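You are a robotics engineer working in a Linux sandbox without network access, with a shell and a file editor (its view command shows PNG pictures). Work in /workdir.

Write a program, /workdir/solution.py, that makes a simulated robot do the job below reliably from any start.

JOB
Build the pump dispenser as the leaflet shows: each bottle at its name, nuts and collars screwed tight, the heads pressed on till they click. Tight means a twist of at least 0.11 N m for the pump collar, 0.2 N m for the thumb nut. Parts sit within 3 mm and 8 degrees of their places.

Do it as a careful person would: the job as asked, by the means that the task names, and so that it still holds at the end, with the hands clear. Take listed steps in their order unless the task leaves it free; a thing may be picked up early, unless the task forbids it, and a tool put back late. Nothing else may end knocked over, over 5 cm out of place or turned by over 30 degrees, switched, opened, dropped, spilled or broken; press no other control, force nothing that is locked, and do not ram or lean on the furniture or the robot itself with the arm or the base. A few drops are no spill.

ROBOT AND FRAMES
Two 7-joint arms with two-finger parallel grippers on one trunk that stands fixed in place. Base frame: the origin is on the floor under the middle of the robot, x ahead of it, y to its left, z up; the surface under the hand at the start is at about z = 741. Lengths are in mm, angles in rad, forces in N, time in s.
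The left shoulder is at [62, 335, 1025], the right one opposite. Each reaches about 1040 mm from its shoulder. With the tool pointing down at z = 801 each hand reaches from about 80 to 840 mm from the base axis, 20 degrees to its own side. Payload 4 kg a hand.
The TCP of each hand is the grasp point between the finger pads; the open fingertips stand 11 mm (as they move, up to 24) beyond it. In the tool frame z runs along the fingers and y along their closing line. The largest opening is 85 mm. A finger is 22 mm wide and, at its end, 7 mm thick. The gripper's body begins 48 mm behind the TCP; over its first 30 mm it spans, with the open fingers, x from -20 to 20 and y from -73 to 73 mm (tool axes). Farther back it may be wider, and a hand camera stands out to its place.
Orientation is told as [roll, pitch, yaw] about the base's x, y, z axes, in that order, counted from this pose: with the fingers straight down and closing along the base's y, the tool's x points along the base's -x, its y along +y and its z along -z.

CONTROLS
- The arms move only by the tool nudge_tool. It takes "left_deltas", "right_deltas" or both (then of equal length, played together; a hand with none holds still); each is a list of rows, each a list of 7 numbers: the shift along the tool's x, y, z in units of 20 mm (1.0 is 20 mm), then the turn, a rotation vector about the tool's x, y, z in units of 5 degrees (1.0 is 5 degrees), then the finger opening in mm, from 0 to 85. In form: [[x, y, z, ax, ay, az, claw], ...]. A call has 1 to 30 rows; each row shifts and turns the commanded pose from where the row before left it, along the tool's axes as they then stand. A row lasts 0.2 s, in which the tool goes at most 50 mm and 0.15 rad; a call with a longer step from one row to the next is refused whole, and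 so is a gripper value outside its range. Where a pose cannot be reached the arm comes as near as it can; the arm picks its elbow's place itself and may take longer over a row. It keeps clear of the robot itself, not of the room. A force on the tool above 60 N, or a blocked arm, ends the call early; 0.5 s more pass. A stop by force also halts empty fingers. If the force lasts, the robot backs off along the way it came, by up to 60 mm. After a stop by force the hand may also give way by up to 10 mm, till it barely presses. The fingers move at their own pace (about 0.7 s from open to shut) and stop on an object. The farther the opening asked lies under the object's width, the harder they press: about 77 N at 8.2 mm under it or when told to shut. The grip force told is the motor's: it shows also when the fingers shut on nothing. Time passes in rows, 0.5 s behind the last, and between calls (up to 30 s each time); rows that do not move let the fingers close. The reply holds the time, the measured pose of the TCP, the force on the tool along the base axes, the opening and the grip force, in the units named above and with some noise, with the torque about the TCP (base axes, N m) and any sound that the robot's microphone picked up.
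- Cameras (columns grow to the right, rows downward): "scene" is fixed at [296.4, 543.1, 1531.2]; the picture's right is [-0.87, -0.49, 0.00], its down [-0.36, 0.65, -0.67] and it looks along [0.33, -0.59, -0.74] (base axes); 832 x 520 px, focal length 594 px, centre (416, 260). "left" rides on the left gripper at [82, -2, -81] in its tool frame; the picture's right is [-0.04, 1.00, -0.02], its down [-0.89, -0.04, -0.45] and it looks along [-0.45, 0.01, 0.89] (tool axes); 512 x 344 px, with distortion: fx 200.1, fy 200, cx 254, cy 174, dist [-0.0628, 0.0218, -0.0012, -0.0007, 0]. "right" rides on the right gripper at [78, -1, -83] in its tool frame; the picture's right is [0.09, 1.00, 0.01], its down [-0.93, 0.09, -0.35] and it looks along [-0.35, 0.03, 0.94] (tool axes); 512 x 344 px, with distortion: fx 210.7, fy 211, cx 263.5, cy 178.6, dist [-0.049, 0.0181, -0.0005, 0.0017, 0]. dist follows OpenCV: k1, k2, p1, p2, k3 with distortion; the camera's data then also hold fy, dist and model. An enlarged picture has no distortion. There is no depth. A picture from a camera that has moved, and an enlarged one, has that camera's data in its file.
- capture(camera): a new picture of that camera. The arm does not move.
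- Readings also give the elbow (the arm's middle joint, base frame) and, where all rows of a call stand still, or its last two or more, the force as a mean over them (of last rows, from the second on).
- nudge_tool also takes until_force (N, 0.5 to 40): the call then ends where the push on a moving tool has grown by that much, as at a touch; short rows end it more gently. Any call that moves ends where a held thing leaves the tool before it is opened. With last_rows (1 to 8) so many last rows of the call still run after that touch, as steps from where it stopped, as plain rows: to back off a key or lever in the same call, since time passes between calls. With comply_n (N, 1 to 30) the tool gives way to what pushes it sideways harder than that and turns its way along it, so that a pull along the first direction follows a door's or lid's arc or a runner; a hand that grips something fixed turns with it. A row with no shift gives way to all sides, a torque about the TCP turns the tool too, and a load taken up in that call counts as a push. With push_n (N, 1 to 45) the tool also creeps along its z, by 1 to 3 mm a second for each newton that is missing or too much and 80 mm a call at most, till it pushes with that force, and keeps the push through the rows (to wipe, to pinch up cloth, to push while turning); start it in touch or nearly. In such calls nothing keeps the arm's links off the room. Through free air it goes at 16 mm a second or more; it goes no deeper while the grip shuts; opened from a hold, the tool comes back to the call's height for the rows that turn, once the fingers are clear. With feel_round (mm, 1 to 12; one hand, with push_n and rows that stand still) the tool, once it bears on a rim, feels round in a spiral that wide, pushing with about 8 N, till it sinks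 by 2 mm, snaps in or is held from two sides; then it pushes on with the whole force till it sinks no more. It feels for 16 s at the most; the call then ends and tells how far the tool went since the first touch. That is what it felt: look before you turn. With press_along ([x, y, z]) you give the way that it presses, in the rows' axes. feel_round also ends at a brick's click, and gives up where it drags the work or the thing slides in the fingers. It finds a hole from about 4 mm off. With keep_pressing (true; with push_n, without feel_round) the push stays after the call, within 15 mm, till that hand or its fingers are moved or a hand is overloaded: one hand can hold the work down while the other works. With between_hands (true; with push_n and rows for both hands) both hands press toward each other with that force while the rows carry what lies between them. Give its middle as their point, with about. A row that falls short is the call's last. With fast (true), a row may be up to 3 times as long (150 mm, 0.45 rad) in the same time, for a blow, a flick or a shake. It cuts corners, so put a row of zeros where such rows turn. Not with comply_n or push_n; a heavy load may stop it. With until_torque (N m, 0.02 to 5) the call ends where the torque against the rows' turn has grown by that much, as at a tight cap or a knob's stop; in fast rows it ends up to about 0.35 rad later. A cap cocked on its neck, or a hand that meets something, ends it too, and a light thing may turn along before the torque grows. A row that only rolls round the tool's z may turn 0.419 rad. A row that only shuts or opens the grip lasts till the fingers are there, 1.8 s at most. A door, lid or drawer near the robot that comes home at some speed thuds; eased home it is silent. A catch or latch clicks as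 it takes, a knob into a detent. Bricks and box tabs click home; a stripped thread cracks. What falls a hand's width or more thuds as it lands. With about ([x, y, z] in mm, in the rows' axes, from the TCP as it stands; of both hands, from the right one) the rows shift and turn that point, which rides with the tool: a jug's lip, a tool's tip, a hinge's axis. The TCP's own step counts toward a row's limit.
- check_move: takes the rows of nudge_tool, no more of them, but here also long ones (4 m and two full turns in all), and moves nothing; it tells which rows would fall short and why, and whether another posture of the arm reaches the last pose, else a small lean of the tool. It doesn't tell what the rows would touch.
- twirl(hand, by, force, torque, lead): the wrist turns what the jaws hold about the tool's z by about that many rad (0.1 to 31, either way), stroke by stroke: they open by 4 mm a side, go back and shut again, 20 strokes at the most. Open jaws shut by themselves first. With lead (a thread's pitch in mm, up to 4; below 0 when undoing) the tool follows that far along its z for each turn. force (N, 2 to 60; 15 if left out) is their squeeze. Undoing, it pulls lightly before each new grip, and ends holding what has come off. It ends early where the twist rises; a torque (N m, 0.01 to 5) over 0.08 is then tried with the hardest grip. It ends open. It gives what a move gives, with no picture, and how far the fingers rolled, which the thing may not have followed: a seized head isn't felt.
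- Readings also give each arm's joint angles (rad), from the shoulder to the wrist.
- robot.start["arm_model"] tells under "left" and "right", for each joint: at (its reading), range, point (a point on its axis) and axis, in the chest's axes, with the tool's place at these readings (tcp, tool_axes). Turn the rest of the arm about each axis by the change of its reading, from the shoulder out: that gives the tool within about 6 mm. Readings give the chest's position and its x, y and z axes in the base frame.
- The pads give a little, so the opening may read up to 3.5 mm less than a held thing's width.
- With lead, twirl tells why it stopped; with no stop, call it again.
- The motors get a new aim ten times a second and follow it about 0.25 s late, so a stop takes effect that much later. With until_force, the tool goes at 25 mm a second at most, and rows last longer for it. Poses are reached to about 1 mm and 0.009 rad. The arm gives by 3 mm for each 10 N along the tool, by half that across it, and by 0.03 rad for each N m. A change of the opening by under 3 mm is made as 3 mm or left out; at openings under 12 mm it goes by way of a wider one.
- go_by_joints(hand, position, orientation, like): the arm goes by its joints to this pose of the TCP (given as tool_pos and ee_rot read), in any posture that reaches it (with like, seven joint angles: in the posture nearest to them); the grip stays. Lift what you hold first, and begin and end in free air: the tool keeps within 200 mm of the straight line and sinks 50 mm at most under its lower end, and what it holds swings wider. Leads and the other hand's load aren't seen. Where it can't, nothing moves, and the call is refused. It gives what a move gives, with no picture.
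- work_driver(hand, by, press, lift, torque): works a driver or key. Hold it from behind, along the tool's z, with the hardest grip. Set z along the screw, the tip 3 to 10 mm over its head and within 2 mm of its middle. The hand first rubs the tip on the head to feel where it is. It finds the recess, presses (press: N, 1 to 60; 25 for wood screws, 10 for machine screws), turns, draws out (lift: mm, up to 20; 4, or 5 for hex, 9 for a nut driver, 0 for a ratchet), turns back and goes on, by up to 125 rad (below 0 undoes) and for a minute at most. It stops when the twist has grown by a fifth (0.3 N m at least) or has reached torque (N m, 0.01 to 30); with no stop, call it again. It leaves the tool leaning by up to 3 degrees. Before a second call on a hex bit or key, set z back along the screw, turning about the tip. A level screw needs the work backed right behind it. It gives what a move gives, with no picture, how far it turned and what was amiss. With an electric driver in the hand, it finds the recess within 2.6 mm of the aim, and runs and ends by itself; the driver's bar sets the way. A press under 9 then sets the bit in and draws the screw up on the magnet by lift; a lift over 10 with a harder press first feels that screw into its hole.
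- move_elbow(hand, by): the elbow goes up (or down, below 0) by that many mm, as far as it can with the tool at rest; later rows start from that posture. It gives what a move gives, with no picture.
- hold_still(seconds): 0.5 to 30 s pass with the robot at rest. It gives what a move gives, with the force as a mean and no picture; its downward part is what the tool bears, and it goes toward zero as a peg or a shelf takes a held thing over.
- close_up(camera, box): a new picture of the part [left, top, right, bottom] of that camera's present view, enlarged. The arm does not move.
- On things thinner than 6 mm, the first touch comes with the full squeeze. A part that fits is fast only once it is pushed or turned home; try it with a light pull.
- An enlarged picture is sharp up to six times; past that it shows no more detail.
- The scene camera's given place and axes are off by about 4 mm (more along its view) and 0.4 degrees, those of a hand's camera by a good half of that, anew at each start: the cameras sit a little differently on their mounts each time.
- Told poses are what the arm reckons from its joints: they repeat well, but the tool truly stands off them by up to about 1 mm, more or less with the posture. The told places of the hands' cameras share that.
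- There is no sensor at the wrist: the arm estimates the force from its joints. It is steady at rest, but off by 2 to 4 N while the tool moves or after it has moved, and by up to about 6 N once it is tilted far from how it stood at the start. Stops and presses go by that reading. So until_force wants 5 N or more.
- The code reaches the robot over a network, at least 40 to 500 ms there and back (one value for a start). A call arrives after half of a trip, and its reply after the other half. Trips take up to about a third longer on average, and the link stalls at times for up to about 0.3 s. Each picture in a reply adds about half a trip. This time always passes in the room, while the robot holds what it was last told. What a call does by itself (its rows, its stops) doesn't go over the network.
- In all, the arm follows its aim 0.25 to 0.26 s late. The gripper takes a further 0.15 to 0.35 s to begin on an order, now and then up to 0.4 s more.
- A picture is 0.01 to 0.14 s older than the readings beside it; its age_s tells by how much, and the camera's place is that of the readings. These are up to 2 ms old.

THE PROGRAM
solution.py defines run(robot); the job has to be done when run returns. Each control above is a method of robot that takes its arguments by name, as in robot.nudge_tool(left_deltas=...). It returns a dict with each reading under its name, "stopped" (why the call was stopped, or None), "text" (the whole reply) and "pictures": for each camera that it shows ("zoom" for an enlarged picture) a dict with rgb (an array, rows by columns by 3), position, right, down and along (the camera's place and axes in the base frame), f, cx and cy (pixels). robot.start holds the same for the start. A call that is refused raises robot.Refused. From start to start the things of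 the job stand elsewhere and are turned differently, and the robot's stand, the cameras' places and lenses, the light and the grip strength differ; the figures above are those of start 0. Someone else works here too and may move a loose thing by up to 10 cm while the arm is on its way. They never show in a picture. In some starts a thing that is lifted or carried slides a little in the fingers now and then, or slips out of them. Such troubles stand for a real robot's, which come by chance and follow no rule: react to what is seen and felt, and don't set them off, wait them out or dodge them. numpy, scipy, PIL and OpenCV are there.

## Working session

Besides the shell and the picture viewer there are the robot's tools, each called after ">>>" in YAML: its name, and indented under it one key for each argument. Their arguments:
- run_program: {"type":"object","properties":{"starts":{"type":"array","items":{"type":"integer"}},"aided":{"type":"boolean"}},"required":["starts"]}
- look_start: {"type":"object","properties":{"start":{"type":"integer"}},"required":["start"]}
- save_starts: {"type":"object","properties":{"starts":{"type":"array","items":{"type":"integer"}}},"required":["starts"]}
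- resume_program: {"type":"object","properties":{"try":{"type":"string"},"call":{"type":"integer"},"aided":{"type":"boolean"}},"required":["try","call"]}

Start 0 reads:
time_s: 0.0
left_tool_pos: [452.1, 84.3, 1096.2]
left_ee_rot: [0.0, 0.0, 0.0]
left_force: [0.0, 0.0, 0.0]
left_moment: [0.0, 0.0, 0.0]
left_gripper_width: 85.3
left_grip_force: 0.1
left_joint angles: [0.347, 0.382, -0.332, 1.241, 0.122, 1.536, 2.48]
left_elbow: [208.0, 282.0, 1416.1]
right_tool_pos: [449.0, -306.1, 1091.3]
right_ee_rot: [0.0, 0.0, 0.0]
right_force: [0.0, 0.0, 0.0]
right_moment: [0.0, 0.0, 0.0]
right_gripper_width: 85.3
right_grip_force: 0.0
right_joint angles: [-0.808, 0.48, -1.372, 1.478, 0.471, 1.562, 2.597]
right_elbow: [182.9, -473.9, 1400.8]
chest position: [0.1, 0.0, 1025.0]
chest axes: [[1.0, 0.0003, 0.0], [-0.0003, 1.0, 0.0], [0.0, 0.0, 1.0]]
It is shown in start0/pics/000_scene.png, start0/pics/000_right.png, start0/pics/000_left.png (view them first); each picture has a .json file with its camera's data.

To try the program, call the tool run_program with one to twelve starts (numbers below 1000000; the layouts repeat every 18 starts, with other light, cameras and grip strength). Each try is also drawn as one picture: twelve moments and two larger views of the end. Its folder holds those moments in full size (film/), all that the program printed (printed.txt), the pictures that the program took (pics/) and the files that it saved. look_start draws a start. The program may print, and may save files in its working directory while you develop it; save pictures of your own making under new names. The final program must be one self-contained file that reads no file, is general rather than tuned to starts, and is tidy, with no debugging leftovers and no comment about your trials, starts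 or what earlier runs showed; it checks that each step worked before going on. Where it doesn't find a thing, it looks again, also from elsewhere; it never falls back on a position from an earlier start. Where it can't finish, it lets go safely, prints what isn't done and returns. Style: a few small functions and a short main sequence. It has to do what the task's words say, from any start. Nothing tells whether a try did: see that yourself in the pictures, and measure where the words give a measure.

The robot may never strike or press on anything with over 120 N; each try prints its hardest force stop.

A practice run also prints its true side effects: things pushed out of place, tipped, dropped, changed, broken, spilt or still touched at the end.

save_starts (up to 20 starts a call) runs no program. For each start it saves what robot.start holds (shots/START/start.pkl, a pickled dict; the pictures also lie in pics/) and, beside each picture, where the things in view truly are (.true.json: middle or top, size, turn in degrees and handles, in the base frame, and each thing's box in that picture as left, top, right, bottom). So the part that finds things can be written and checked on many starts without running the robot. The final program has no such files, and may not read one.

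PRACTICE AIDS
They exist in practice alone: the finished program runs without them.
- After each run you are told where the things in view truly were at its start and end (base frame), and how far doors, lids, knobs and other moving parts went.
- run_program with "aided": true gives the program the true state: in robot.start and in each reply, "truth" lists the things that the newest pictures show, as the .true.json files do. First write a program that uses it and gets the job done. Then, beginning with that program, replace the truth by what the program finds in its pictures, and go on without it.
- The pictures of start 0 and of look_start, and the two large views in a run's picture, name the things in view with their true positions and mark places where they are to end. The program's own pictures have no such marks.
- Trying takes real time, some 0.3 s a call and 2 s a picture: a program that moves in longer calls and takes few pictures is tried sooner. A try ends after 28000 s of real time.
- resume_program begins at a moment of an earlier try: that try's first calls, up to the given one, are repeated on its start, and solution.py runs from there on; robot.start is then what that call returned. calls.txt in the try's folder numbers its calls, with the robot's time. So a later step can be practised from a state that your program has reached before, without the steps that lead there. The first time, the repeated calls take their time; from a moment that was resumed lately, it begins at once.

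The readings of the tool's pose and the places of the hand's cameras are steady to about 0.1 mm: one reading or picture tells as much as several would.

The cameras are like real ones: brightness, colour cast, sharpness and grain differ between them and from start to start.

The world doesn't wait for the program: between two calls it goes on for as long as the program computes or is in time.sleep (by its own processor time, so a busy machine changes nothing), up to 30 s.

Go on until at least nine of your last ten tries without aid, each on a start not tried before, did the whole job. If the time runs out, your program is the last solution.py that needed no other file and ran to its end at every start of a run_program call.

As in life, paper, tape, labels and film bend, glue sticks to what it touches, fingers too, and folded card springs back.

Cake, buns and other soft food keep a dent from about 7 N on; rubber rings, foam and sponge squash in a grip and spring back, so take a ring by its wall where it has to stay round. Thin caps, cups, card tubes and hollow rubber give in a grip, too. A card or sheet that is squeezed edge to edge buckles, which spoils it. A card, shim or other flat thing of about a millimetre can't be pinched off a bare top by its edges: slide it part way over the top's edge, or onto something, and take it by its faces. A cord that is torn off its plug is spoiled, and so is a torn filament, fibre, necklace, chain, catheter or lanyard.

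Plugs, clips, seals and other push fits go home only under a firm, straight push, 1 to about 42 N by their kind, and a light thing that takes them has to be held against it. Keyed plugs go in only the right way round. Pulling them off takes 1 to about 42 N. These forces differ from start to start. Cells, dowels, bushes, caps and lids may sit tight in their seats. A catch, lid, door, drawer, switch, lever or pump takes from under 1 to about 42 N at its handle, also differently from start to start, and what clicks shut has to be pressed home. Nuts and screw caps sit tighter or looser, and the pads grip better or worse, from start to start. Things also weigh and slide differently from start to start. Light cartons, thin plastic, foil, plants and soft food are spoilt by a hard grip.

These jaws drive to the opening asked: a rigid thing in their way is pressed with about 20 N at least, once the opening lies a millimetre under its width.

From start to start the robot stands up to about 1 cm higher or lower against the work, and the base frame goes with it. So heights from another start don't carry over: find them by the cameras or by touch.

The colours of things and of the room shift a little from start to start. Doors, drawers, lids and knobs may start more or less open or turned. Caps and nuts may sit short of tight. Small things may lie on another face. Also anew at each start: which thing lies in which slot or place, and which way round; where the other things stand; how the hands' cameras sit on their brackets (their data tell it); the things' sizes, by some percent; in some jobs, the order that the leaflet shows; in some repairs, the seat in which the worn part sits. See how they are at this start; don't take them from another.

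```bash
cd /workdir; ls -laR . | head -50; cat start0/pics/*.json; nproc; free -g; python3 -c "import cv2, numpy, scipy; print(cv2.__version__, numpy.__version__, scipy.__version__)"
```

```text
.:
total 16
drwxr-xr-x  4 agent agent 4096 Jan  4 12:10 .
drwxr-xr-x 22 root  root  4096 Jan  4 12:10 ..
drwxr-xr-x  2 agent agent 4096 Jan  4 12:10 pics
drwxr-xr-x  3 agent agent 4096 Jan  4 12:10 start0

./pics:
total 8
drwxr-xr-x 2 agent agent 4096 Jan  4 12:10 .
drwxr-xr-x 4 agent agent 4096 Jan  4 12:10 ..

./start0:
total 12
drwxr-xr-x 3 agent agent 4096 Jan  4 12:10 .
drwxr-xr-x 4 agent agent 4096 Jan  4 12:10 ..
drwxr-xr-x 2 agent agent 4096 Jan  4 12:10 pics

./start0/pics:
total 1208
drwxr-xr-x 2 agent agent   4096 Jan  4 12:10 .
drwxr-xr-x 3 agent agent   4096 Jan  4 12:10 ..
-rw-r--r-- 1 agent agent    273 Jan  1  1970 000_left.json
-rw-r--r-- 1 agent agent 290352 Jan  1  1970 000_left.png
-rw-r--r-- 1 agent agent    274 Jan  1  1970 000_right.json
-rw-r--r-- 1 agent agent 277000 Jan  1  1970 000_right.png
-rw-r--r-- 1 agent agent    196 Jan  1  1970 000_scene.json
-rw-r--r-- 1 agent agent 645359 Jan  1  1970 000_scene.png
{"position": [370.3, 81.7, 1178.7], "right": [0.0346, 0.9991, 0.0239], "down": [0.8934, -0.0416, 0.4474], "along": [0.448, 0.0059, -0.894], "f": 200.1, "cx": 254.0, "cy": 174.0, "fy": 200.0, "dist": [-0.0628, 0.0218, -0.0012, -0.0007, 0], "model": "radial", "age_s": 0.045}{"position": [371.3, -307.2, 1173.8], "right": [-0.0955, 0.9954, -0.0047], "down": [0.9319, 0.091, 0.351], "along": [0.3498, 0.0291, -0.9364], "f": 210.7, "cx": 263.5, "cy": 178.6, "fy": 211.0, "dist": [-0.049, 0.0181, -0.0005, 0.0017, 0], "model": "radial", "age_s": 0.042}{"position": [296.4, 543.1, 1531.2], "right": [-0.8733, -0.4872, 0.0], "down": [-0.3612, 0.6474, -0.6711], "along":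 [0.327, -0.5861, -0.7413], "f": 593.6, "cx": 416.0, "cy": 260.0, "age_s": 0.064}2
               total        used        free      shared  buff/cache   available
Mem:               3           0           3           0           0           3
Swap:              0           0           0
4.12.0 2.3.5 1.16.1
```

View /workdir/start0/pics/000_scene.png

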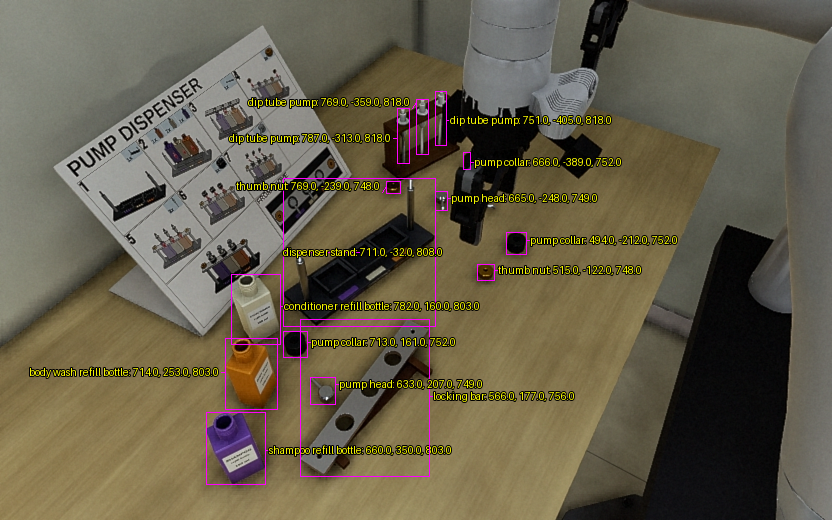

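View /workdir/start0/pics/000_right.png

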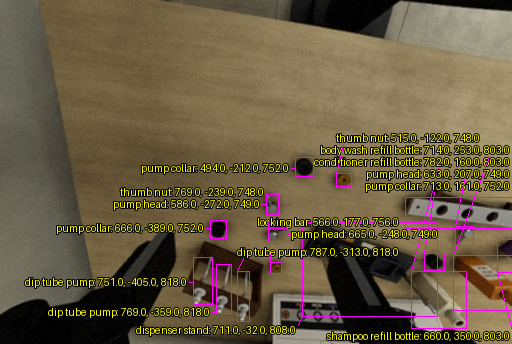

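View /workdir/start0/pics/000_left.png

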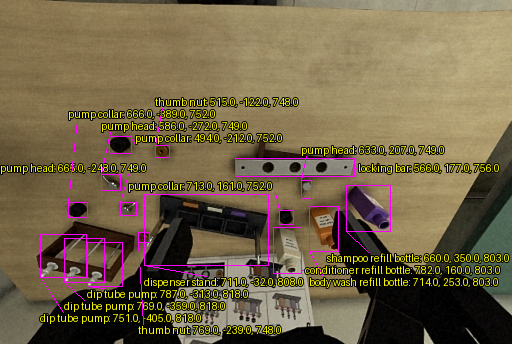

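>>> save_starts:
  starts: [0,1,2,3,4,5,6,7,8,9,10,11,12,13,14,15,16,17]

```text
shots/0: start.pkl, pics/000_scene.true.json, pics/000_right.true.json, pics/000_left.true.json
shots/1: start.pkl, pics/000_scene.true.json, pics/000_right.true.json, pics/000_left.true.json
shots/2: start.pkl, pics/000_scene.true.json, pics/000_right.true.json, pics/000_left.true.json
shots/3: start.pkl, pics/000_scene.true.json, pics/000_right.true.json, pics/000_left.true.json
shots/4: start.pkl, pics/000_scene.true.json, pics/000_right.true.json, pics/000_left.true.json
shots/5: start.pkl, pics/000_scene.true.json, pics/000_right.true.json, pics/000_left.true.json
shots/6: start.pkl, pics/000_scene.true.json, pics/000_right.true.json, pics/000_left.true.json
shots/7: start.pkl, pics/000_scene.true.json, pics/000_right.true.json, pics/000_left.true.json
shots/8: start.pkl, pics/000_scene.true.json, pics/000_right.true.json, pics/000_left.true.json
shots/9: start.pkl, pics/000_scene.true.json, pics/000_right.true.json, pics/000_left.true.json
shots/10: start.pkl, pics/000_scene.true.json, pics/000_right.true.json, pics/000_left.true.json
shots/11: start.pkl, pics/000_scene.true.json, pics/000_right.true.json, pics/000_left.true.json
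shots/12: start.pkl, pics/000_scene.true.json, pics/000_right.true.json, pics/000_left.true.json
shots/13: start.pkl, pics/000_scene.true.json, pics/000_right.true.json, pics/000_left.true.json
shots/14: start.pkl, pics/000_scene.true.json, pics/000_right.true.json, pics/000_left.true.json
shots/15: start.pkl, pics/000_scene.true.json, pics/000_right.true.json, pics/000_left.true.json
shots/16: start.pkl, pics/000_scene.true.json, pics/000_right.true.json, pics/000_left.true.json
shots/17: start.pkl, pics/000_scene.true.json, pics/000_right.true.json, pics/000_left.true.json
```

```bash
cd /workdir; ls -R shots | head -30; cat shots/0/pics/*scene*.true.json
```

```text
shots:
0
1
10
11
12
13
14
15
16
17
2
3
4
5
6
7
8
9

shots/0:
pics
start.pkl

shots/0/pics:
000_left.json
000_left.png
000_left.true.json
000_right.json
000_right.png
{"time_s": 0.0, "things": [{"name": "dispenser stand", "centre": [711.0, -32.0, 808.0], "size": [279.0, 88.0, 134.0], "yaw": -106.0, "tilt": 0, "foot_top_z": [741.0, 875.0], "box": [283, 178, 435, 326]}, {"name": "shampoo refill bottle", "centre": [660.0, 350.0, 803.0], "size": [48.0, 39.0, 124.0], "yaw": -121.0, "tilt": 0, "foot_top_z": [741.0, 865.0], "box": [206, 412, 265, 484]}, {"name": "dip tube pump", "centre": [787.0, -313.0, 818.0], "size": [24.0, 24.0, 129.0], "yaw": -95.0, "tilt": 0, "foot_top_z": [754.0, 883.0], "box": [397, 108, 409, 163]}, {"name": "conditioner refill bottle", "centre": [782.0, 160.0, 803.0], "size": [48.0, 39.0, 124.0], "yaw": -114.0, "tilt": 0, "foot_top_z": [741.0, 865.0], "box": [231, 274, 280, 344]}, {"name": "dip tube pump", "centre": [769.0, -359.0, 818.0], "size": [24.0, 24.0, 129.0], "yaw": -54.0, "tilt": 0, "foot_top_z": [754.0, 883.0], "box": [416, 99, 428, 154]}, {"name": "body wash refill bottle",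 "centre": [714.0, 253.0, 803.0], "size": [48.0, 39.0, 124.0], "yaw": -79.0, "tilt": 0, "foot_top_z": [741.0, 865.0], "box": [225, 338, 277, 409]}, {"name": "dip tube pump", "centre": [751.0, -405.0, 818.0], "size": [24.0, 24.0, 129.0], "yaw": 135.0, "tilt": 0, "foot_top_z": [754.0, 883.0], "box": [435, 91, 446, 145]}, {"name": "locking bar", "centre": [566.0, 177.0, 756.0], "size": [273.0, 39.0, 8.0], "yaw": 87.0, "tilt": 0, "foot_top_z": [752.0, 761.0], "box": [300, 319, 429, 476]}, {"name": "pump collar", "centre": [713.0, 161.0, 752.0], "size": [34.0, 34.0, 22.0], "yaw": -94.0, "tilt": 0, "foot_top_z": [741.0, 763.0], "box": [283, 331, 307, 357]}, {"name": "pump head", "centre": [665.0, -248.0, 749.0], "size": [24.0, 49.0, 17.0], "yaw": -147.0, "tilt": 0, "foot_top_z": [741.0, 758.0], "box": [435, 191, 447, 210]}, {"name": "pump collar", "centre": [494.0, -212.0, 752.0], "size": [34.0, 34.0, 22.0], "yaw": -114.0, "tilt": 0, "foot_top_z": [741.0, 763.0], "box": [506, 232, 526, 254]}, {"name": "pump head", "centre": [586.0, -272.0, 749.0], "size": [24.0, 49.0, 17.0], "yaw": -64.0, "tilt": 0, "foot_top_z": [741.0, 758.0]}, {"name": "pump collar", "centre": [666.0, -389.0, 752.0], "size": [34.0, 34.0, 22.0], "yaw": -101.0, "tilt": 0, "foot_top_z": [741.0, 763.0], "box": [463, 152, 470, 169]}, {"name": "pump head", "centre": [633.0, 207.0, 749.0], "size": [24.0, 49.0, 17.0], "yaw": 74.0, "tilt": 0, "foot_top_z": [741.0, 758.0], "box": [310, 377, 335, 404]}, {"name": "thumb nut", "centre": [769.0, -239.0, 748.0], "size": [28.0, 28.0, 14.0], "yaw": -106.0, "tilt": 0, "foot_top_z": [741.0, 756.0], "box": [386, 181, 400, 193]}, {"name": "thumb nut", "centre": [515.0, -122.0, 748.0], "size": [28.0, 28.0, 14.0], "yaw": -97.0, "tilt": 0, "foot_top_z": [741.0, 756.0], "box": [477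, 264, 494, 280]}]}
```

```bash
cd /workdir; cat > /tmp/m.py <<'E'
from PIL import Image
for k in range(3):
    im=Image.new('RGB',(832*2,520*3))
    for i in range(6):
        im.paste(Image.open(f'shots/{k*6+i}/pics/000_scene.png'),((i%2)*832,(i//2)*520))
    im.save(f'/tmp/m{k}.png')
E
python3 /tmp/m.py
python3 - <<'E'
import pickle,json
s=pickle.load(open('shots/0/start.pkl','rb'))
for k,v in s.items():
    if k!='pictures': print(k,v)
print({k:{a:(b if a!='rgb' else b.shape) for a,b in v.items()} for k,v in s['pictures'].items()})
E
```

```text
stopped None
text time_s: 0.0
left_tool_pos: [452.1, 84.3, 1096.2]
left_ee_rot: [0.0, 0.0, 0.0]
left_force: [0.0, 0.0, 0.0]
left_moment: [0.0, 0.0, 0.0]
left_gripper_width: 85.3
left_grip_force: 0.1
left_joint angles: [0.347, 0.382, -0.332, 1.241, 0.122, 1.536, 2.48]
left_elbow: [208.0, 282.0, 1416.1]
right_tool_pos: [449.0, -306.1, 1091.3]
right_ee_rot: [0.0, 0.0, 0.0]
right_force: [0.0, 0.0, 0.0]
right_moment: [0.0, 0.0, 0.0]
right_gripper_width: 85.3
right_grip_force: 0.0
right_joint angles: [-0.808, 0.48, -1.372, 1.478, 0.471, 1.562, 2.597]
right_elbow: [182.9, -473.9, 1400.8]
chest position: [0.1, 0.0, 1025.0]
chest axes: [[1.0, 0.0003, 0.0], [-0.0003, 1.0, 0.0], [0.0, 0.0, 1.0]]
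time_s 0.0
left_tool_pos [452.1, 84.3, 1096.2]
left_ee_rot [0.0, 0.0, 0.0]
left_force [0.0, 0.0, 0.0]
left_moment [0.0, 0.0, 0.0]
left_gripper_width 85.3
left_grip_force 0.1
left_joint angles [0.347, 0.382, -0.332, 1.241, 0.122, 1.536, 2.48]
left_elbow [208.0, 282.0, 1416.1]
right_tool_pos [449.0, -306.1, 1091.3]
right_ee_rot [0.0, 0.0, 0.0]
right_force [0.0, 0.0, 0.0]
right_moment [0.0, 0.0, 0.0]
right_gripper_width 85.3
right_grip_force 0.0
right_joint angles [-0.808, 0.48, -1.372, 1.478, 0.471, 1.562, 2.597]
right_elbow [182.9, -473.9, 1400.8]
chest position [0.1, 0.0, 1025.0]
chest axes [[1.0, 0.0003, 0.0], [-0.0003, 1.0, 0.0], [0.0, 0.0, 1.0]]
arm_model {'left': {'at': [0.34784, 0.3831, -0.33109, 1.24145, 0.12182, 1.53589, 2.48029], 'range': [[-3.05433, 3.05433], [-2.19911, 2.19911], [-3.05433, 3.05433], [0.03491, 2.53073], [-3.05433, 3.05433], [-2.04204, 2.04204], [-3.05433, 3.05433]], 'point': [[60.0, 330.0, -128.4], [61.8, 335.1, 0.0], [137.9, 314.2, 195.1], [208.0, 282.4, 391.0], [368.6, 149.6, 384.6], [452.1, 84.4, 381.0], [452.0, 84.3, 213.6]], 'axis': [[0.0, 0.0, -1.0], [0.3409, 0.9401, 0.0], [0.3514, -0.1274, 0.9275], [0.6059, 0.7862, -0.1215], [0.789, -0.6134, -0.0344], [0.6138, 0.7895, 0.0], [0.0003, -0.0003, -1.0]], 'slides': [False, False, False, False, False, False, False], 'tcp': [452.0, 84.2, 71.5], 'tool_axes': [[-1.0, -0.0005, -0.0003], [-0.0005, 1.0, -0.0003], [0.0003, -0.0003, -1.0]]}, 'right': {'at': [-0.80826, 0.48066, -1.37235, 1.47829, 0.47124, 1.56224, 2.59792], 'range': [[-3.05433, 3.05433], [-2.19911, 2.19911], [-3.05433, 3.05433], [0.03491, 2.53073], [-3.05433, 3.05433], [-2.04204, 2.04204], [-3.05433, 3.05433]], 'point': [[60.0, -330.0, -128.4], [56.1, -333.7, 0.0], [118.7, -408.4, 186.5], [182.9, -473.9, 376.0], [358.4, -361.2, 377.0], [448.9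, -306.2, 376.1], [448.9, -306.2, 208.7]], 'axis': [[0.0, 0.0, 1.0], [0.7231, 0.6907, 0.0], [-0.3193, 0.3343, -0.8867], [-0.4579, 0.7648, 0.4532], [-0.8556, -0.5175, 0.0088], [-0.5175, 0.8557, -0.0008], [-0.0003, 0.0008, 1.0]], 'slides': [False, False, False, False, False, False, False], 'tcp': [448.9, -306.3, 66.6], 'tool_axes': [[-1.0, -0.0003, -0.0003], [-0.0003, 1.0, -0.0007], [0.0003, -0.0008, -1.0]]}}
{'scene': {'position': array([ 296.4,  543.1, 1531.2]), 'right': array([-0.8733, -0.4872,  0.    ]), 'down': array([-0.3612,  0.6474, -0.6711]), 'along': array([ 0.327 , -0.5861, -0.7413]), 'f': 593.6, 'cx': 416.0, 'cy': 260.0, 'age_s': 0.064, 'rgb': (520, 832, 3)}, 'right': {'position': array([ 371.3, -307.2, 1173.8]), 'right': array([-0.0955,  0.9954, -0.0047]), 'down': array([0.9319, 0.091 , 0.351 ]), 'along': array([ 0.3498,  0.0291, -0.9364]), 'f': 210.7, 'cx': 263.5, 'cy': 178.6, 'fy': 211.0, 'dist': array([-0.049 ,  0.0181, -0.0005,  0.0017,  0.    ]), 'model': 'radial', 'age_s': 0.042, 'rgb': (344, 512, 3)}, 'left': {'position': array([ 370.3,   81.7, 1178.7]), 'right': array([0.0346, 0.9991, 0.0239]), 'down': array([ 0.8934, -0.0416,  0.4474]), 'along': array([ 0.448 ,  0.0059, -0.894 ]), 'f': 200.1, 'cx': 254.0, 'cy': 174.0, 'fy': 200.0, 'dist': array([-0.0628,  0.0218, -0.0012, -0.0007,  0.    ]), 'model': 'radial', 'age_s': 0.045, 'rgb': (344, 512, 3)}}
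```

View /tmp/m0.png

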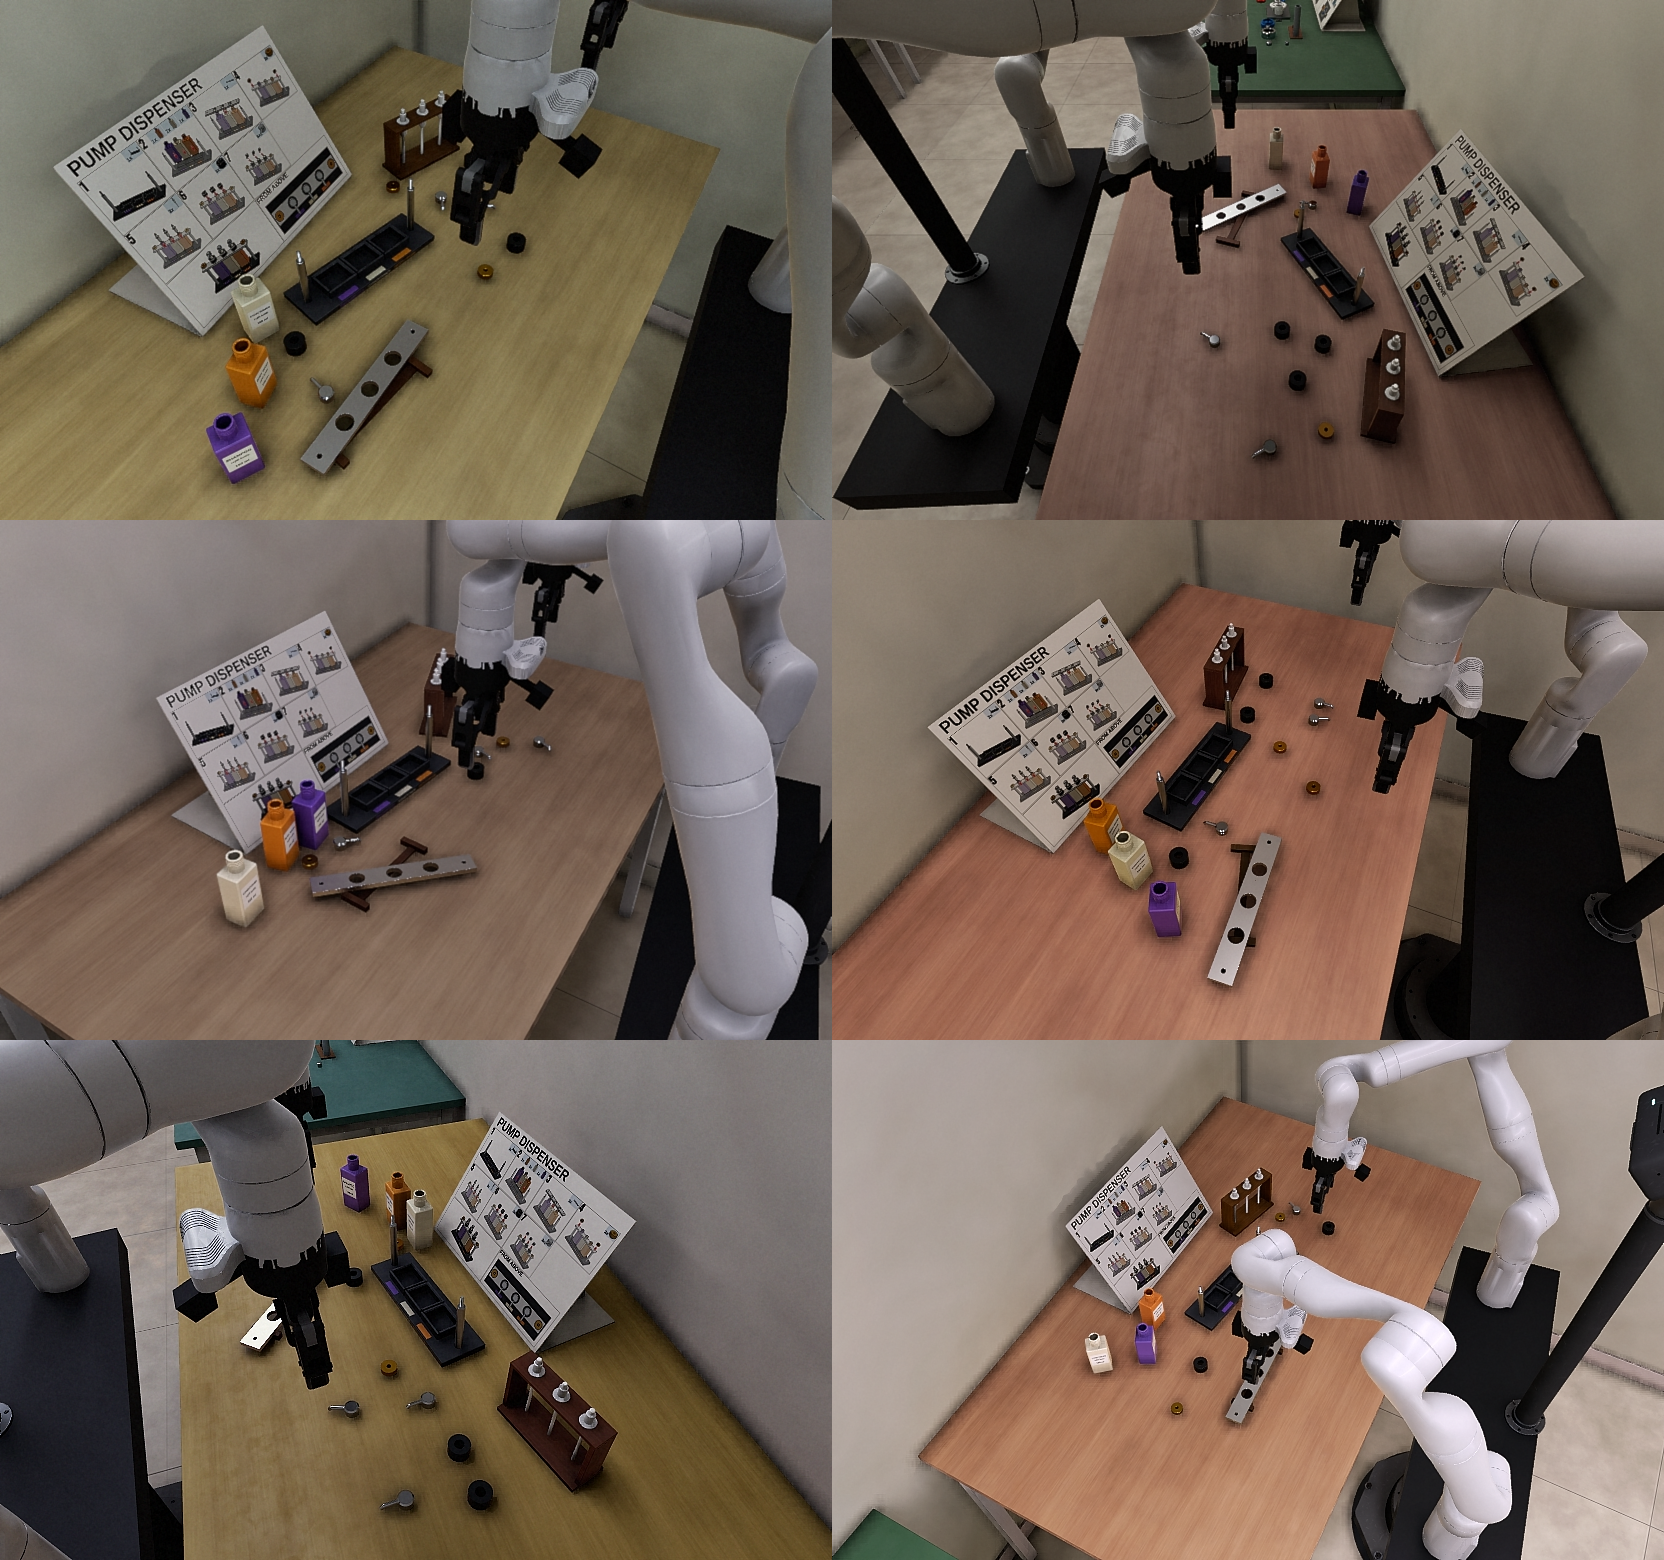

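View /tmp/m1.png

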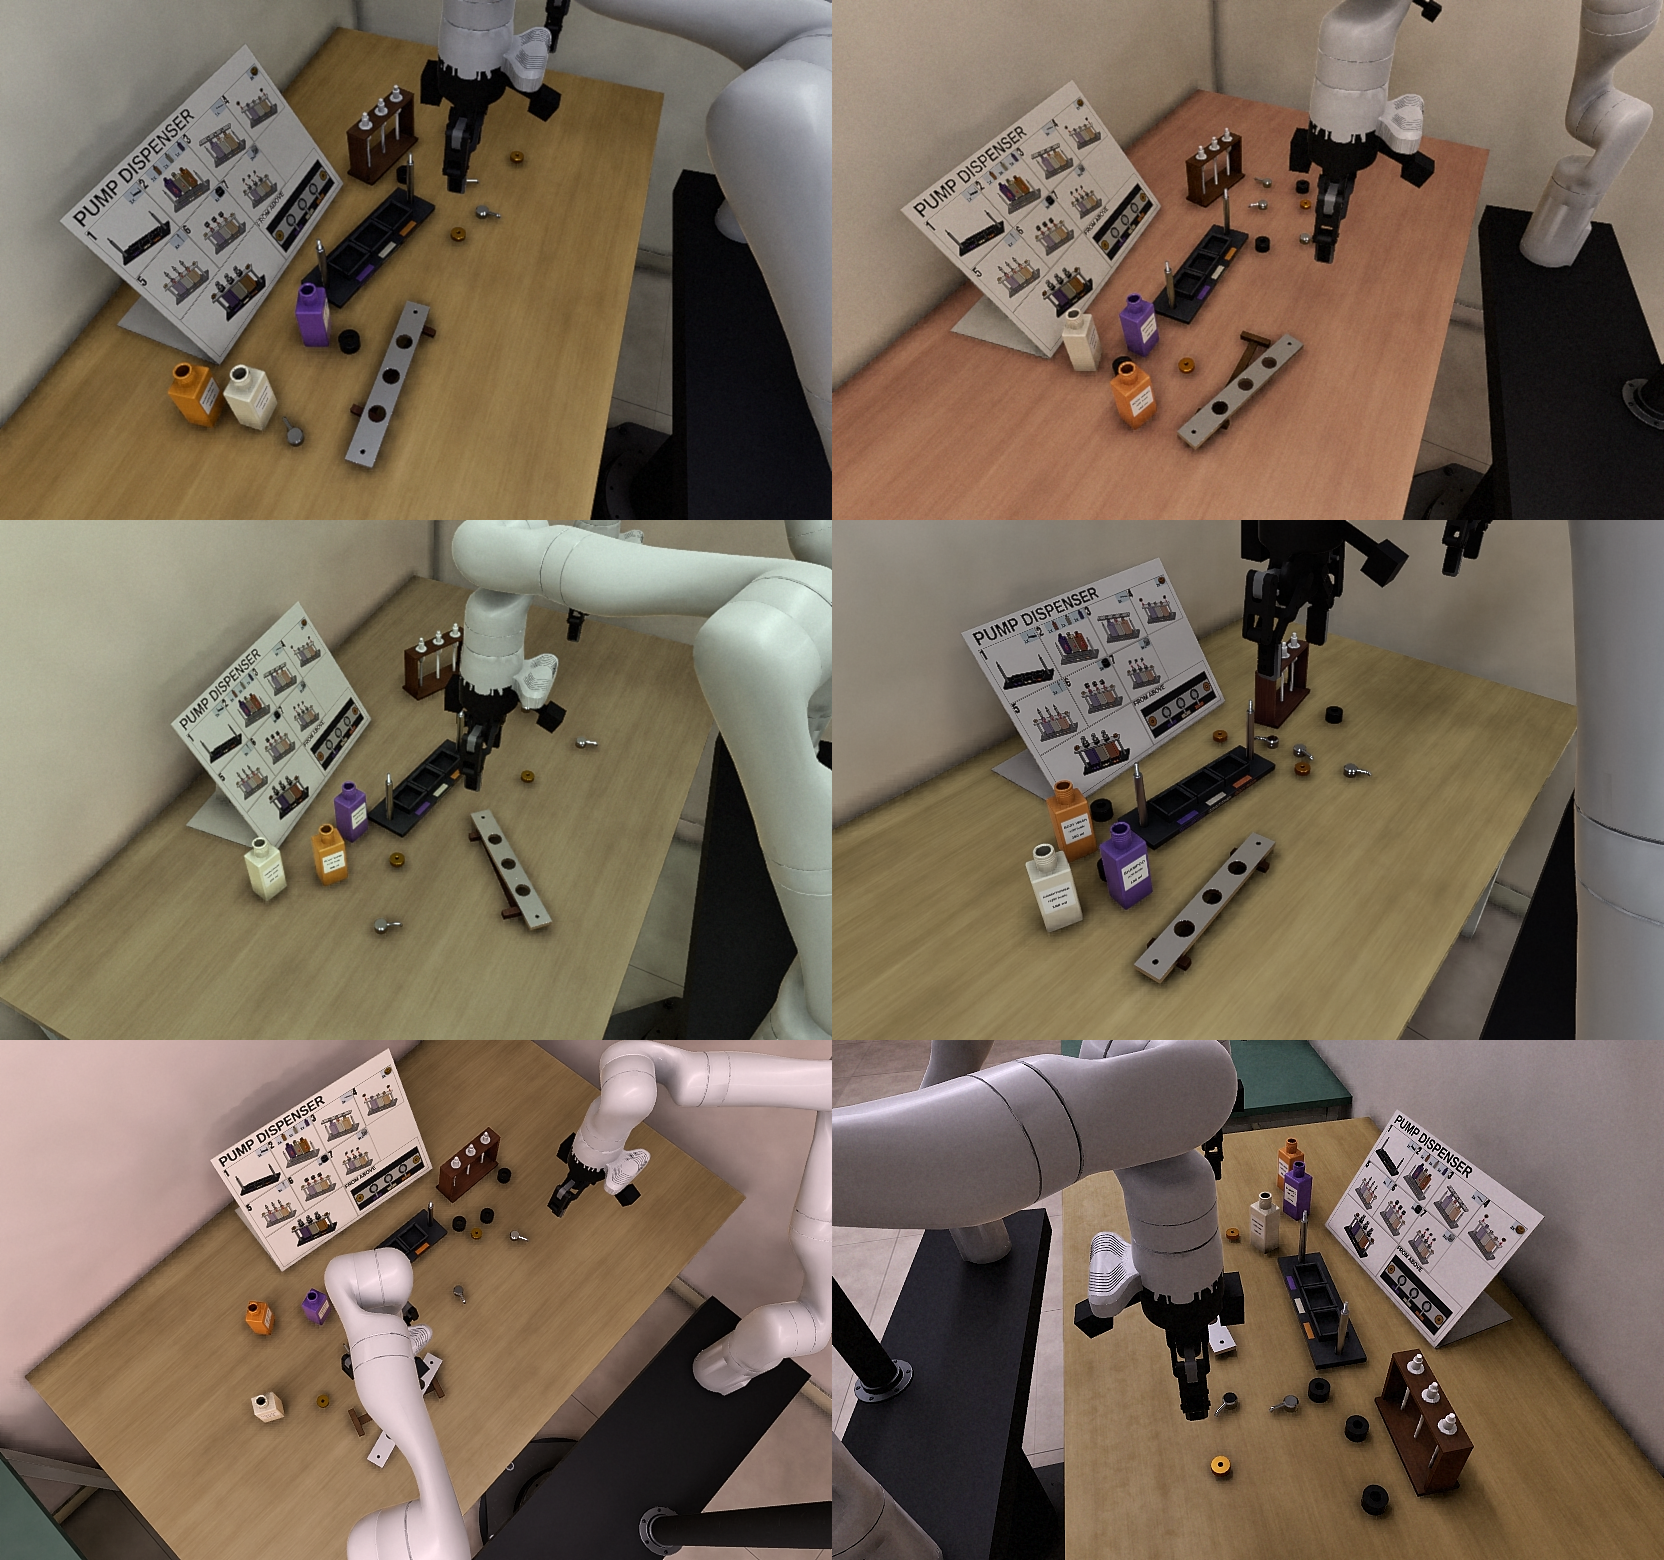

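View /tmp/m2.png

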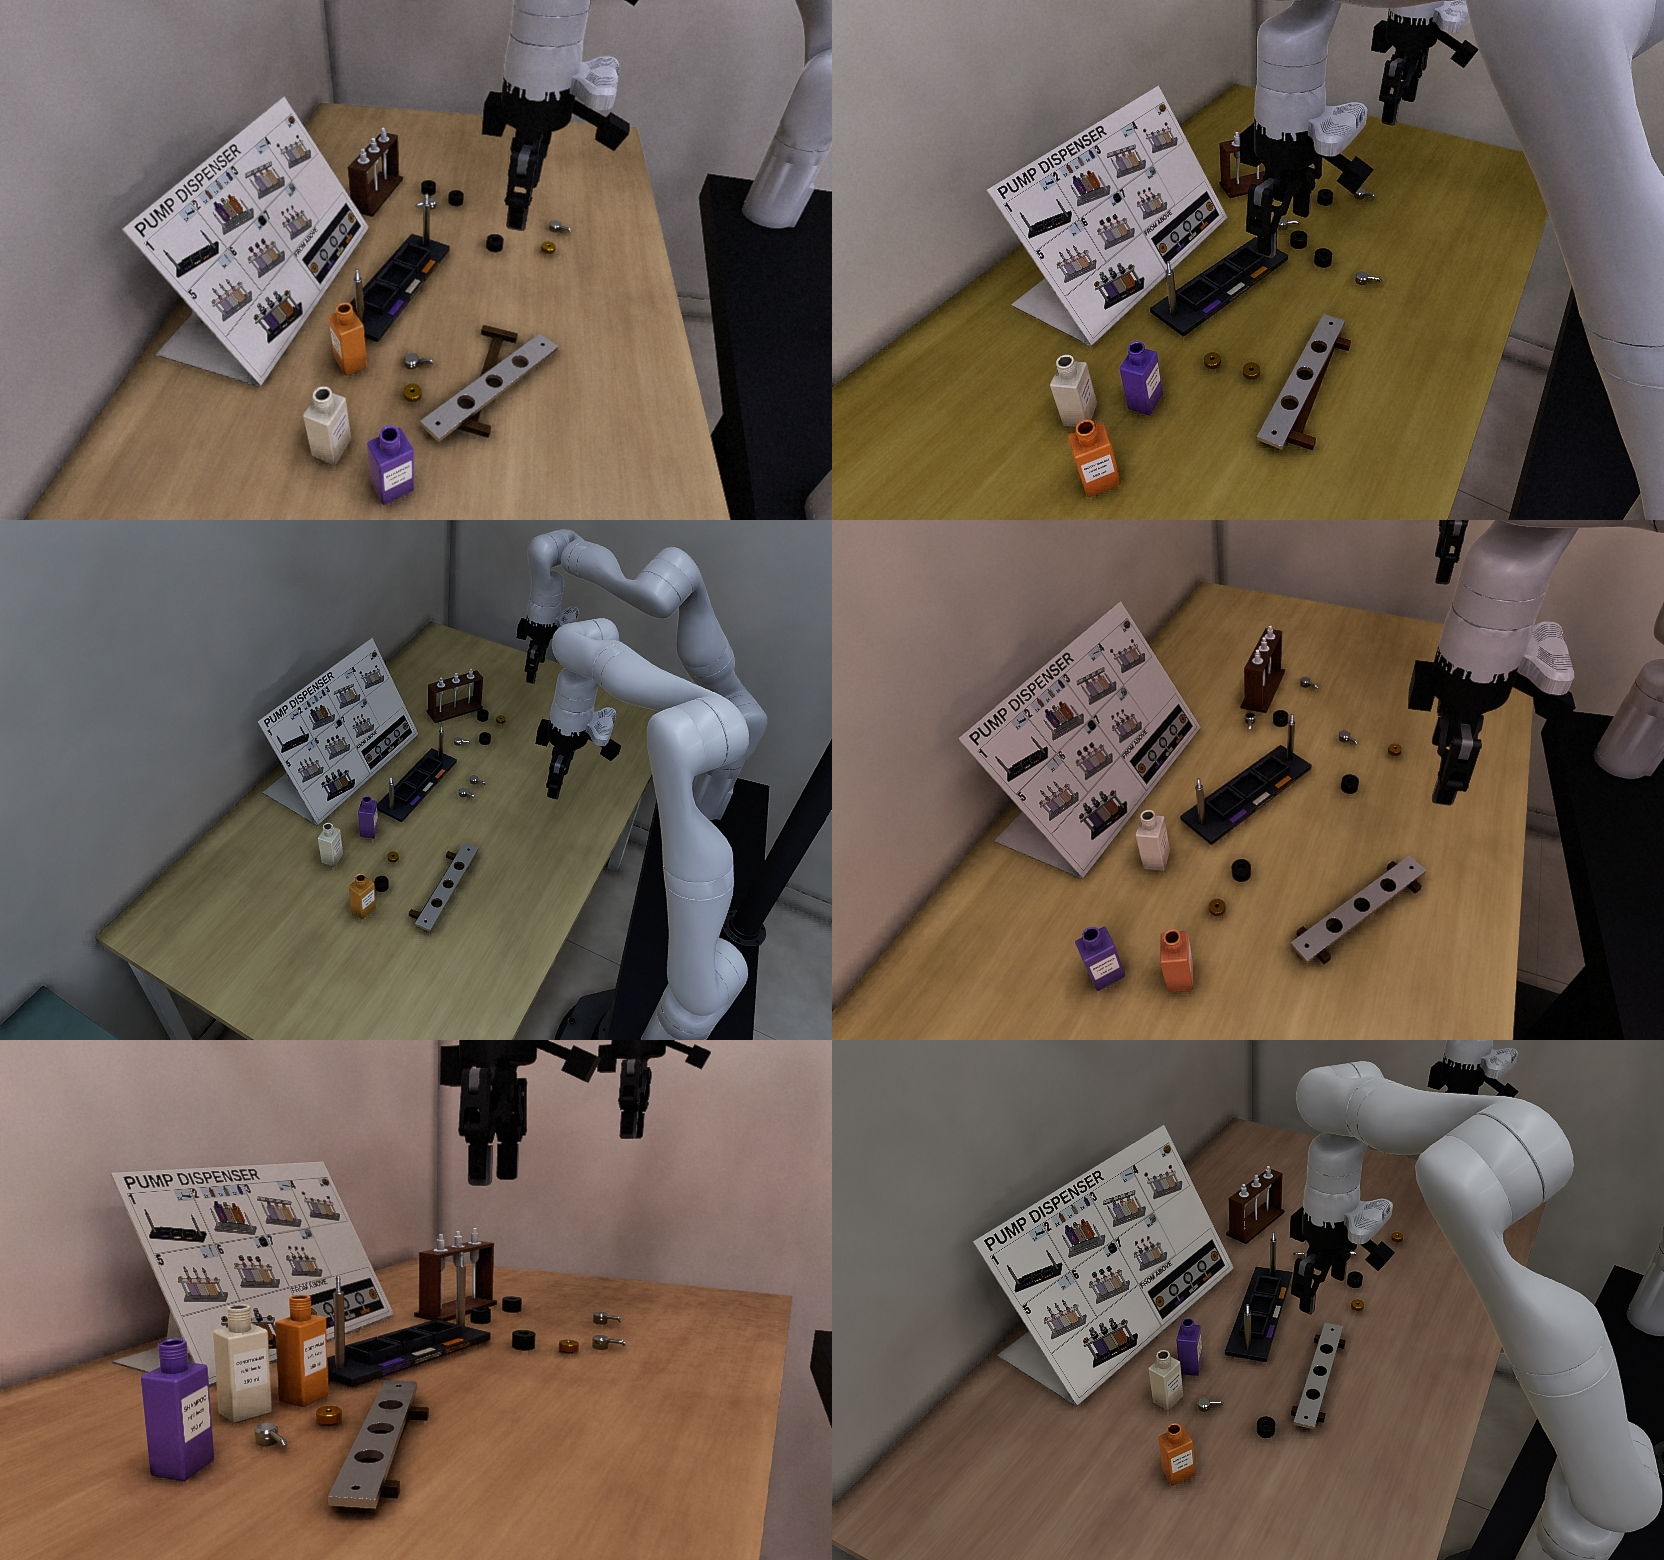

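```bash
cd /workdir; python3 - <<'E'
import json,glob,collections
D=collections.defaultdict(list)
for s in range(18):
    seen={}
    for f in glob.glob(f'shots/{s}/pics/*.true.json'):
        for t in json.load(open(f))['things']:
            seen[(t['name'],tuple(t['centre']))]=t
    for t in seen.values(): D[t['name']].append((s,t))
for n,l in D.items():
    print(n, set(tuple(t['size']) for s,t in l), set(t['tilt'] for s,t in l))
    if n in('dispenser stand','locking bar') :
        for s,t in l: print('   ',s,t['centre'],t['yaw'],t['foot_top_z'])
    else:
        import numpy as np
        c=np.array([t['centre']+[t['yaw']] for s,t in l]); print('  ',len(l),c.min(0),c.max(0))
E
```

```text
dispenser stand {(259.0, 81.0, 124.0), (287.0, 90.0, 137.0), (265.0, 83.0, 127.0), (289.0, 91.0, 139.0), (252.0, 79.0, 120.0), (282.0, 89.0, 135.0), (289.0, 91.0, 138.0), (273.0, 86.0, 131.0), (260.0, 82.0, 125.0), (286.0, 90.0, 137.0), (259.0, 82.0, 124.0), (279.0, 88.0, 134.0), (254.0, 80.0, 122.0), (279.0, 88.0, 133.0), (250.0, 79.0, 120.0)} {0}
    0 [711.0, -32.0, 808.0] -106.0 [741.0, 875.0]
    1 [718.0, -43.0, 805.0] -66.0 [745.0, 865.0]
    2 [691.0, -90.0, 808.0] -105.0 [738.0, 877.0]
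    3 [720.0, -83.0, 804.0] -100.0 [736.0, 873.0]
    4 [697.0, -41.0, 814.0] -85.0 [745.0, 883.0]
    5 [696.0, -122.0, 797.0] -106.0 [732.0, 863.0]
    6 [722.0, -103.0, 801.0] -110.0 [732.0, 871.0]
    7 [698.0, -95.0, 797.0] -98.0 [735.0, 860.0]
    8 [676.0, -45.0, 804.0] -105.0 [742.0, 866.0]
    9 [677.0, -51.0, 815.0] -99.0 [748.0, 881.0]
    10 [721.0, -41.0, 797.0] -93.0 [736.0, 858.0]
    11 [700.0, 56.0, 804.0] -88.0 [735.0, 873.0]
    12 [712.0, 81.0, 795.0] -101.0 [731.0, 858.0]
    13 [695.0, 36.0, 809.0] -103.0 [747.0, 871.0]
    14 [738.0, -151.0, 793.0] -102.0 [732.0, 854.0]
    15 [716.0, -114.0, 799.0] -123.0 [739.0, 859.0]
    16 [715.0, -82.0, 807.0] -110.0 [740.0, 875.0]
    17 [690.0, 100.0, 809.0] -69.0 [749.0, 869.0]
shampoo refill bottle {(44.0, 37.0, 116.0), (43.0, 35.0, 111.0), (49.0, 40.0, 127.0), (47.0, 39.0, 124.0), (47.0, 38.0, 122.0), (49.0, 41.0, 128.0), (45.0, 37.0, 118.0), (48.0, 40.0, 125.0), (48.0, 39.0, 124.0), (44.0, 36.0, 115.0), (43.0, 36.0, 113.0), (43.0, 35.0, 112.0), (49.0, 40.0, 128.0), (49.0, 41.0, 129.0)} {0}
   18 [ 595.   33.  788. -137.] [838. 439. 810. 120.]
dip tube pump {(21.0, 21.0, 116.0), (22.0, 22.0, 123.0), (24.0, 24.0, 131.0), (24.0, 24.0, 134.0), (21.0, 21.0, 118.0), (24.0, 24.0, 133.0), (21.0, 21.0, 117.0), (24.0, 24.0, 132.0), (22.0, 22.0, 121.0), (24.0, 24.0, 129.0), (23.0, 23.0, 127.0), (22.0, 22.0, 120.0)} {0}
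   54 [ 700. -499.  802. -177.] [868. -95. 825. 175.]
conditioner refill bottle {(44.0, 37.0, 116.0), (43.0, 35.0, 111.0), (49.0, 40.0, 127.0), (47.0, 39.0, 124.0), (47.0, 38.0, 122.0), (49.0, 41.0, 128.0), (45.0, 37.0, 118.0), (48.0, 40.0, 125.0), (48.0, 39.0, 124.0), (44.0, 36.0, 115.0), (43.0, 36.0, 113.0), (43.0, 35.0, 112.0), (49.0, 40.0, 128.0), (49.0, 41.0, 129.0)} {0}
   18 [ 634.   55.  788. -146.] [899. 411. 810. 122.]
body wash refill bottle {(44.0, 37.0, 116.0), (43.0, 35.0, 111.0), (49.0, 40.0, 127.0), (47.0, 39.0, 124.0), (47.0, 38.0, 122.0), (49.0, 41.0, 128.0), (45.0, 37.0, 118.0), (48.0, 40.0, 125.0), (48.0, 39.0, 124.0), (44.0, 36.0, 115.0), (43.0, 36.0, 113.0), (43.0, 35.0, 112.0), (49.0, 40.0, 128.0), (49.0, 41.0, 129.0)} {0}
   18 [ 589.   41.  788. -132.] [862. 476. 810.  93.]
locking bar {(280.0, 40.0, 8.0), (245.0, 35.0, 7.0), (255.0, 37.0, 8.0), (282.0, 41.0, 9.0), (248.0, 36.0, 8.0), (246.0, 35.0, 7.0), (279.0, 40.0, 8.0), (253.0, 36.0, 8.0), (272.0, 39.0, 8.0), (283.0, 41.0, 9.0), (259.0, 37.0, 8.0), (276.0, 40.0, 8.0), (267.0, 38.0, 8.0), (244.0, 35.0, 7.0), (254.0, 36.0, 8.0), (273.0, 39.0, 8.0)} {0, 1, 4, 6}
    0 [566.0, 177.0, 756.0] 87.0 [752.0, 761.0]
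    1 [545.0, 163.0, 757.0] -151.0 [745.0, 769.0]
    2 [571.0, 134.0, 750.0] -141.0 [738.0, 762.0]
    3 [532.0, 168.0, 751.0] -90.0 [747.0, 756.0]
    4 [473.0, 74.0, 763.0] -137.0 [758.0, 767.0]
    5 [543.0, 102.0, 748.0] -95.0 [743.0, 752.0]
    6 [607.0, 153.0, 748.0] 88.0 [743.0, 753.0]
    7 [546.0, 137.0, 748.0] 65.0 [735.0, 760.0]
    8 [477.0, 94.0, 758.0] 129.0 [754.0, 762.0]
    9 [522.0, 126.0, 763.0] -88.0 [759.0, 767.0]
    10 [459.0, 182.0, 747.0] 105.0 [736.0, 758.0]
    11 [480.0, 104.0, 751.0] -76.0 [747.0, 756.0]
    12 [503.0, 249.0, 743.0] 59.0 [731.0, 755.0]
    13 [479.0, 155.0, 763.0] 94.0 [760.0, 767.0]
    14 [557.0, 123.0, 748.0] -96.0 [744.0, 752.0]
    15 [504.0, 84.0, 755.0] -130.0 [751.0, 759.0]
    16 [617.0, 194.0, 756.0] 106.0 [752.0, 760.0]
    17 [510.0, 179.0, 765.0] -71.0 [761.0, 769.0]
pump collar {(33.0, 33.0, 21.0), (35.0, 35.0, 23.0), (31.0, 31.0, 19.0), (34.0, 34.0, 22.0), (32.0, 32.0, 21.0), (35.0, 35.0, 22.0), (32.0, 32.0, 20.0), (31.0, 31.0, 20.0)} {0}
   54 [ 494. -477.  742. -131.] [779. 329. 759. -58.]
pump head {(22.0, 46.0, 15.0), (24.0, 51.0, 17.0), (25.0, 51.0, 17.0), (21.0, 44.0, 15.0), (24.0, 49.0, 17.0), (22.0, 45.0, 15.0), (24.0, 50.0, 17.0), (23.0, 47.0, 16.0), (23.0, 48.0, 16.0)} {0}
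   54 [ 416. -442.  739. -169.] [752. 352. 756. 127.]
thumb nut {(27.0, 27.0, 14.0), (26.0, 26.0, 14.0), (28.0, 28.0, 15.0), (26.0, 26.0, 13.0), (25.0, 25.0, 13.0), (28.0, 28.0, 14.0), (29.0, 29.0, 15.0)} {0}
   36 [ 468. -466.  738. -152.] [769. 299. 755. -45.]
```

```bash
cd /workdir; mkdir -p dev; cat > dev/base0.py <<'E'
import numpy as np, cv2, pickle
from scipy.spatial.transform import Rotation as Rot
DOWN = np.diag([-1.0, 1.0, -1.0])
def rot_of(rpy): return Rot.from_euler('xyz', rpy).as_matrix() @ DOWN
class Arm:
    def __init__(s, robot, side):
        s.robot, s.side = robot, side
        s.take(robot.start); s.claw = min(85, s.width)
    def take(s, r):
        s.r = r
        s.p = np.array(r[s.side+'_tool_pos']); s.R = rot_of(r[s.side+'_ee_rot']); s.width = r[s.side+'_gripper_width']
        s.F = np.array(r[s.side+'_force']); s.q=np.array(r[s.side+'_joint angles'])
        return r
    def rows(s, p, R, step=40, turn=0.14):
        rv = Rot.from_matrix(s.R.T @ R).as_rotvec()
        n = int(max(1, np.ceil(np.linalg.norm(p - s.p)/step), np.ceil(np.linalg.norm(rv)/turn)))
        out = []; Rc = s.R
        for i in range(n):
            out.append([*(Rc.T @ (p - s.p)/n/20), *(np.degrees(rv)/n/5), s.claw])
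            Rc = Rc @ Rot.from_rotvec(rv/n).as_matrix()
        return [[float(v) for v in r] for r in out]
    def send(s, rows, **kw):
        for i in range(0, len(rows), 30):
            r = s.take(s.robot.nudge_tool(**{s.side+'_deltas': rows[i:i+30]}, **kw))
            if r['stopped']: print('STOP', r['stopped']); break
        return r
    def go(s, p, R=None, step=40, **kw):
        return s.send(s.rows(np.array(p, float), s.R if R is None else R, step), **kw)
E
cat dev/base0.py > solution.py; cat >> solution.py <<'E'
def run(robot):
    print(robot.start.get('truth'))
    L=Arm(robot,'left'); R=Arm(robot,'right')
    r=robot.close_up(camera='scene', box=[40,20,360,340]); print(r['text'], {k:v for k,v in r['pictures']['zoom'].items() if k!='rgb'}, r['pictures']['zoom']['rgb'].shape, list(r))
    r=robot.close_up(camera='scene', box=[270,170,450,330])
    r=robot.close_up(camera='scene', box=[370,80,470,200])
    r=L.go([600,0,1100], rot_of([0,0,0])); print(r['text'], list(r['pictures']), list(r))
    r=robot.capture(camera='left'); print(r['text'])
    r=L.go([720,0,1050], rot_of([0,-0.5,0])); print(r['text'])
    r=robot.capture(camera='left')
    r=robot.close_up(camera='left', box=[128,86,384,258]); print(r['text'], {k:v for k,v in r['pictures']['zoom'].items() if k!='rgb'}, r['pictures']['zoom']['rgb'].shape, list(r))
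    r=robot.close_up(camera='left', box=[0,0,512,344]); print(r['text'], {k:v for k,v in r['pictures']['zoom'].items() if k!='rgb'}, r['pictures']['zoom']['rgb'].shape, list(r))
E
```

```text
(no output)
```

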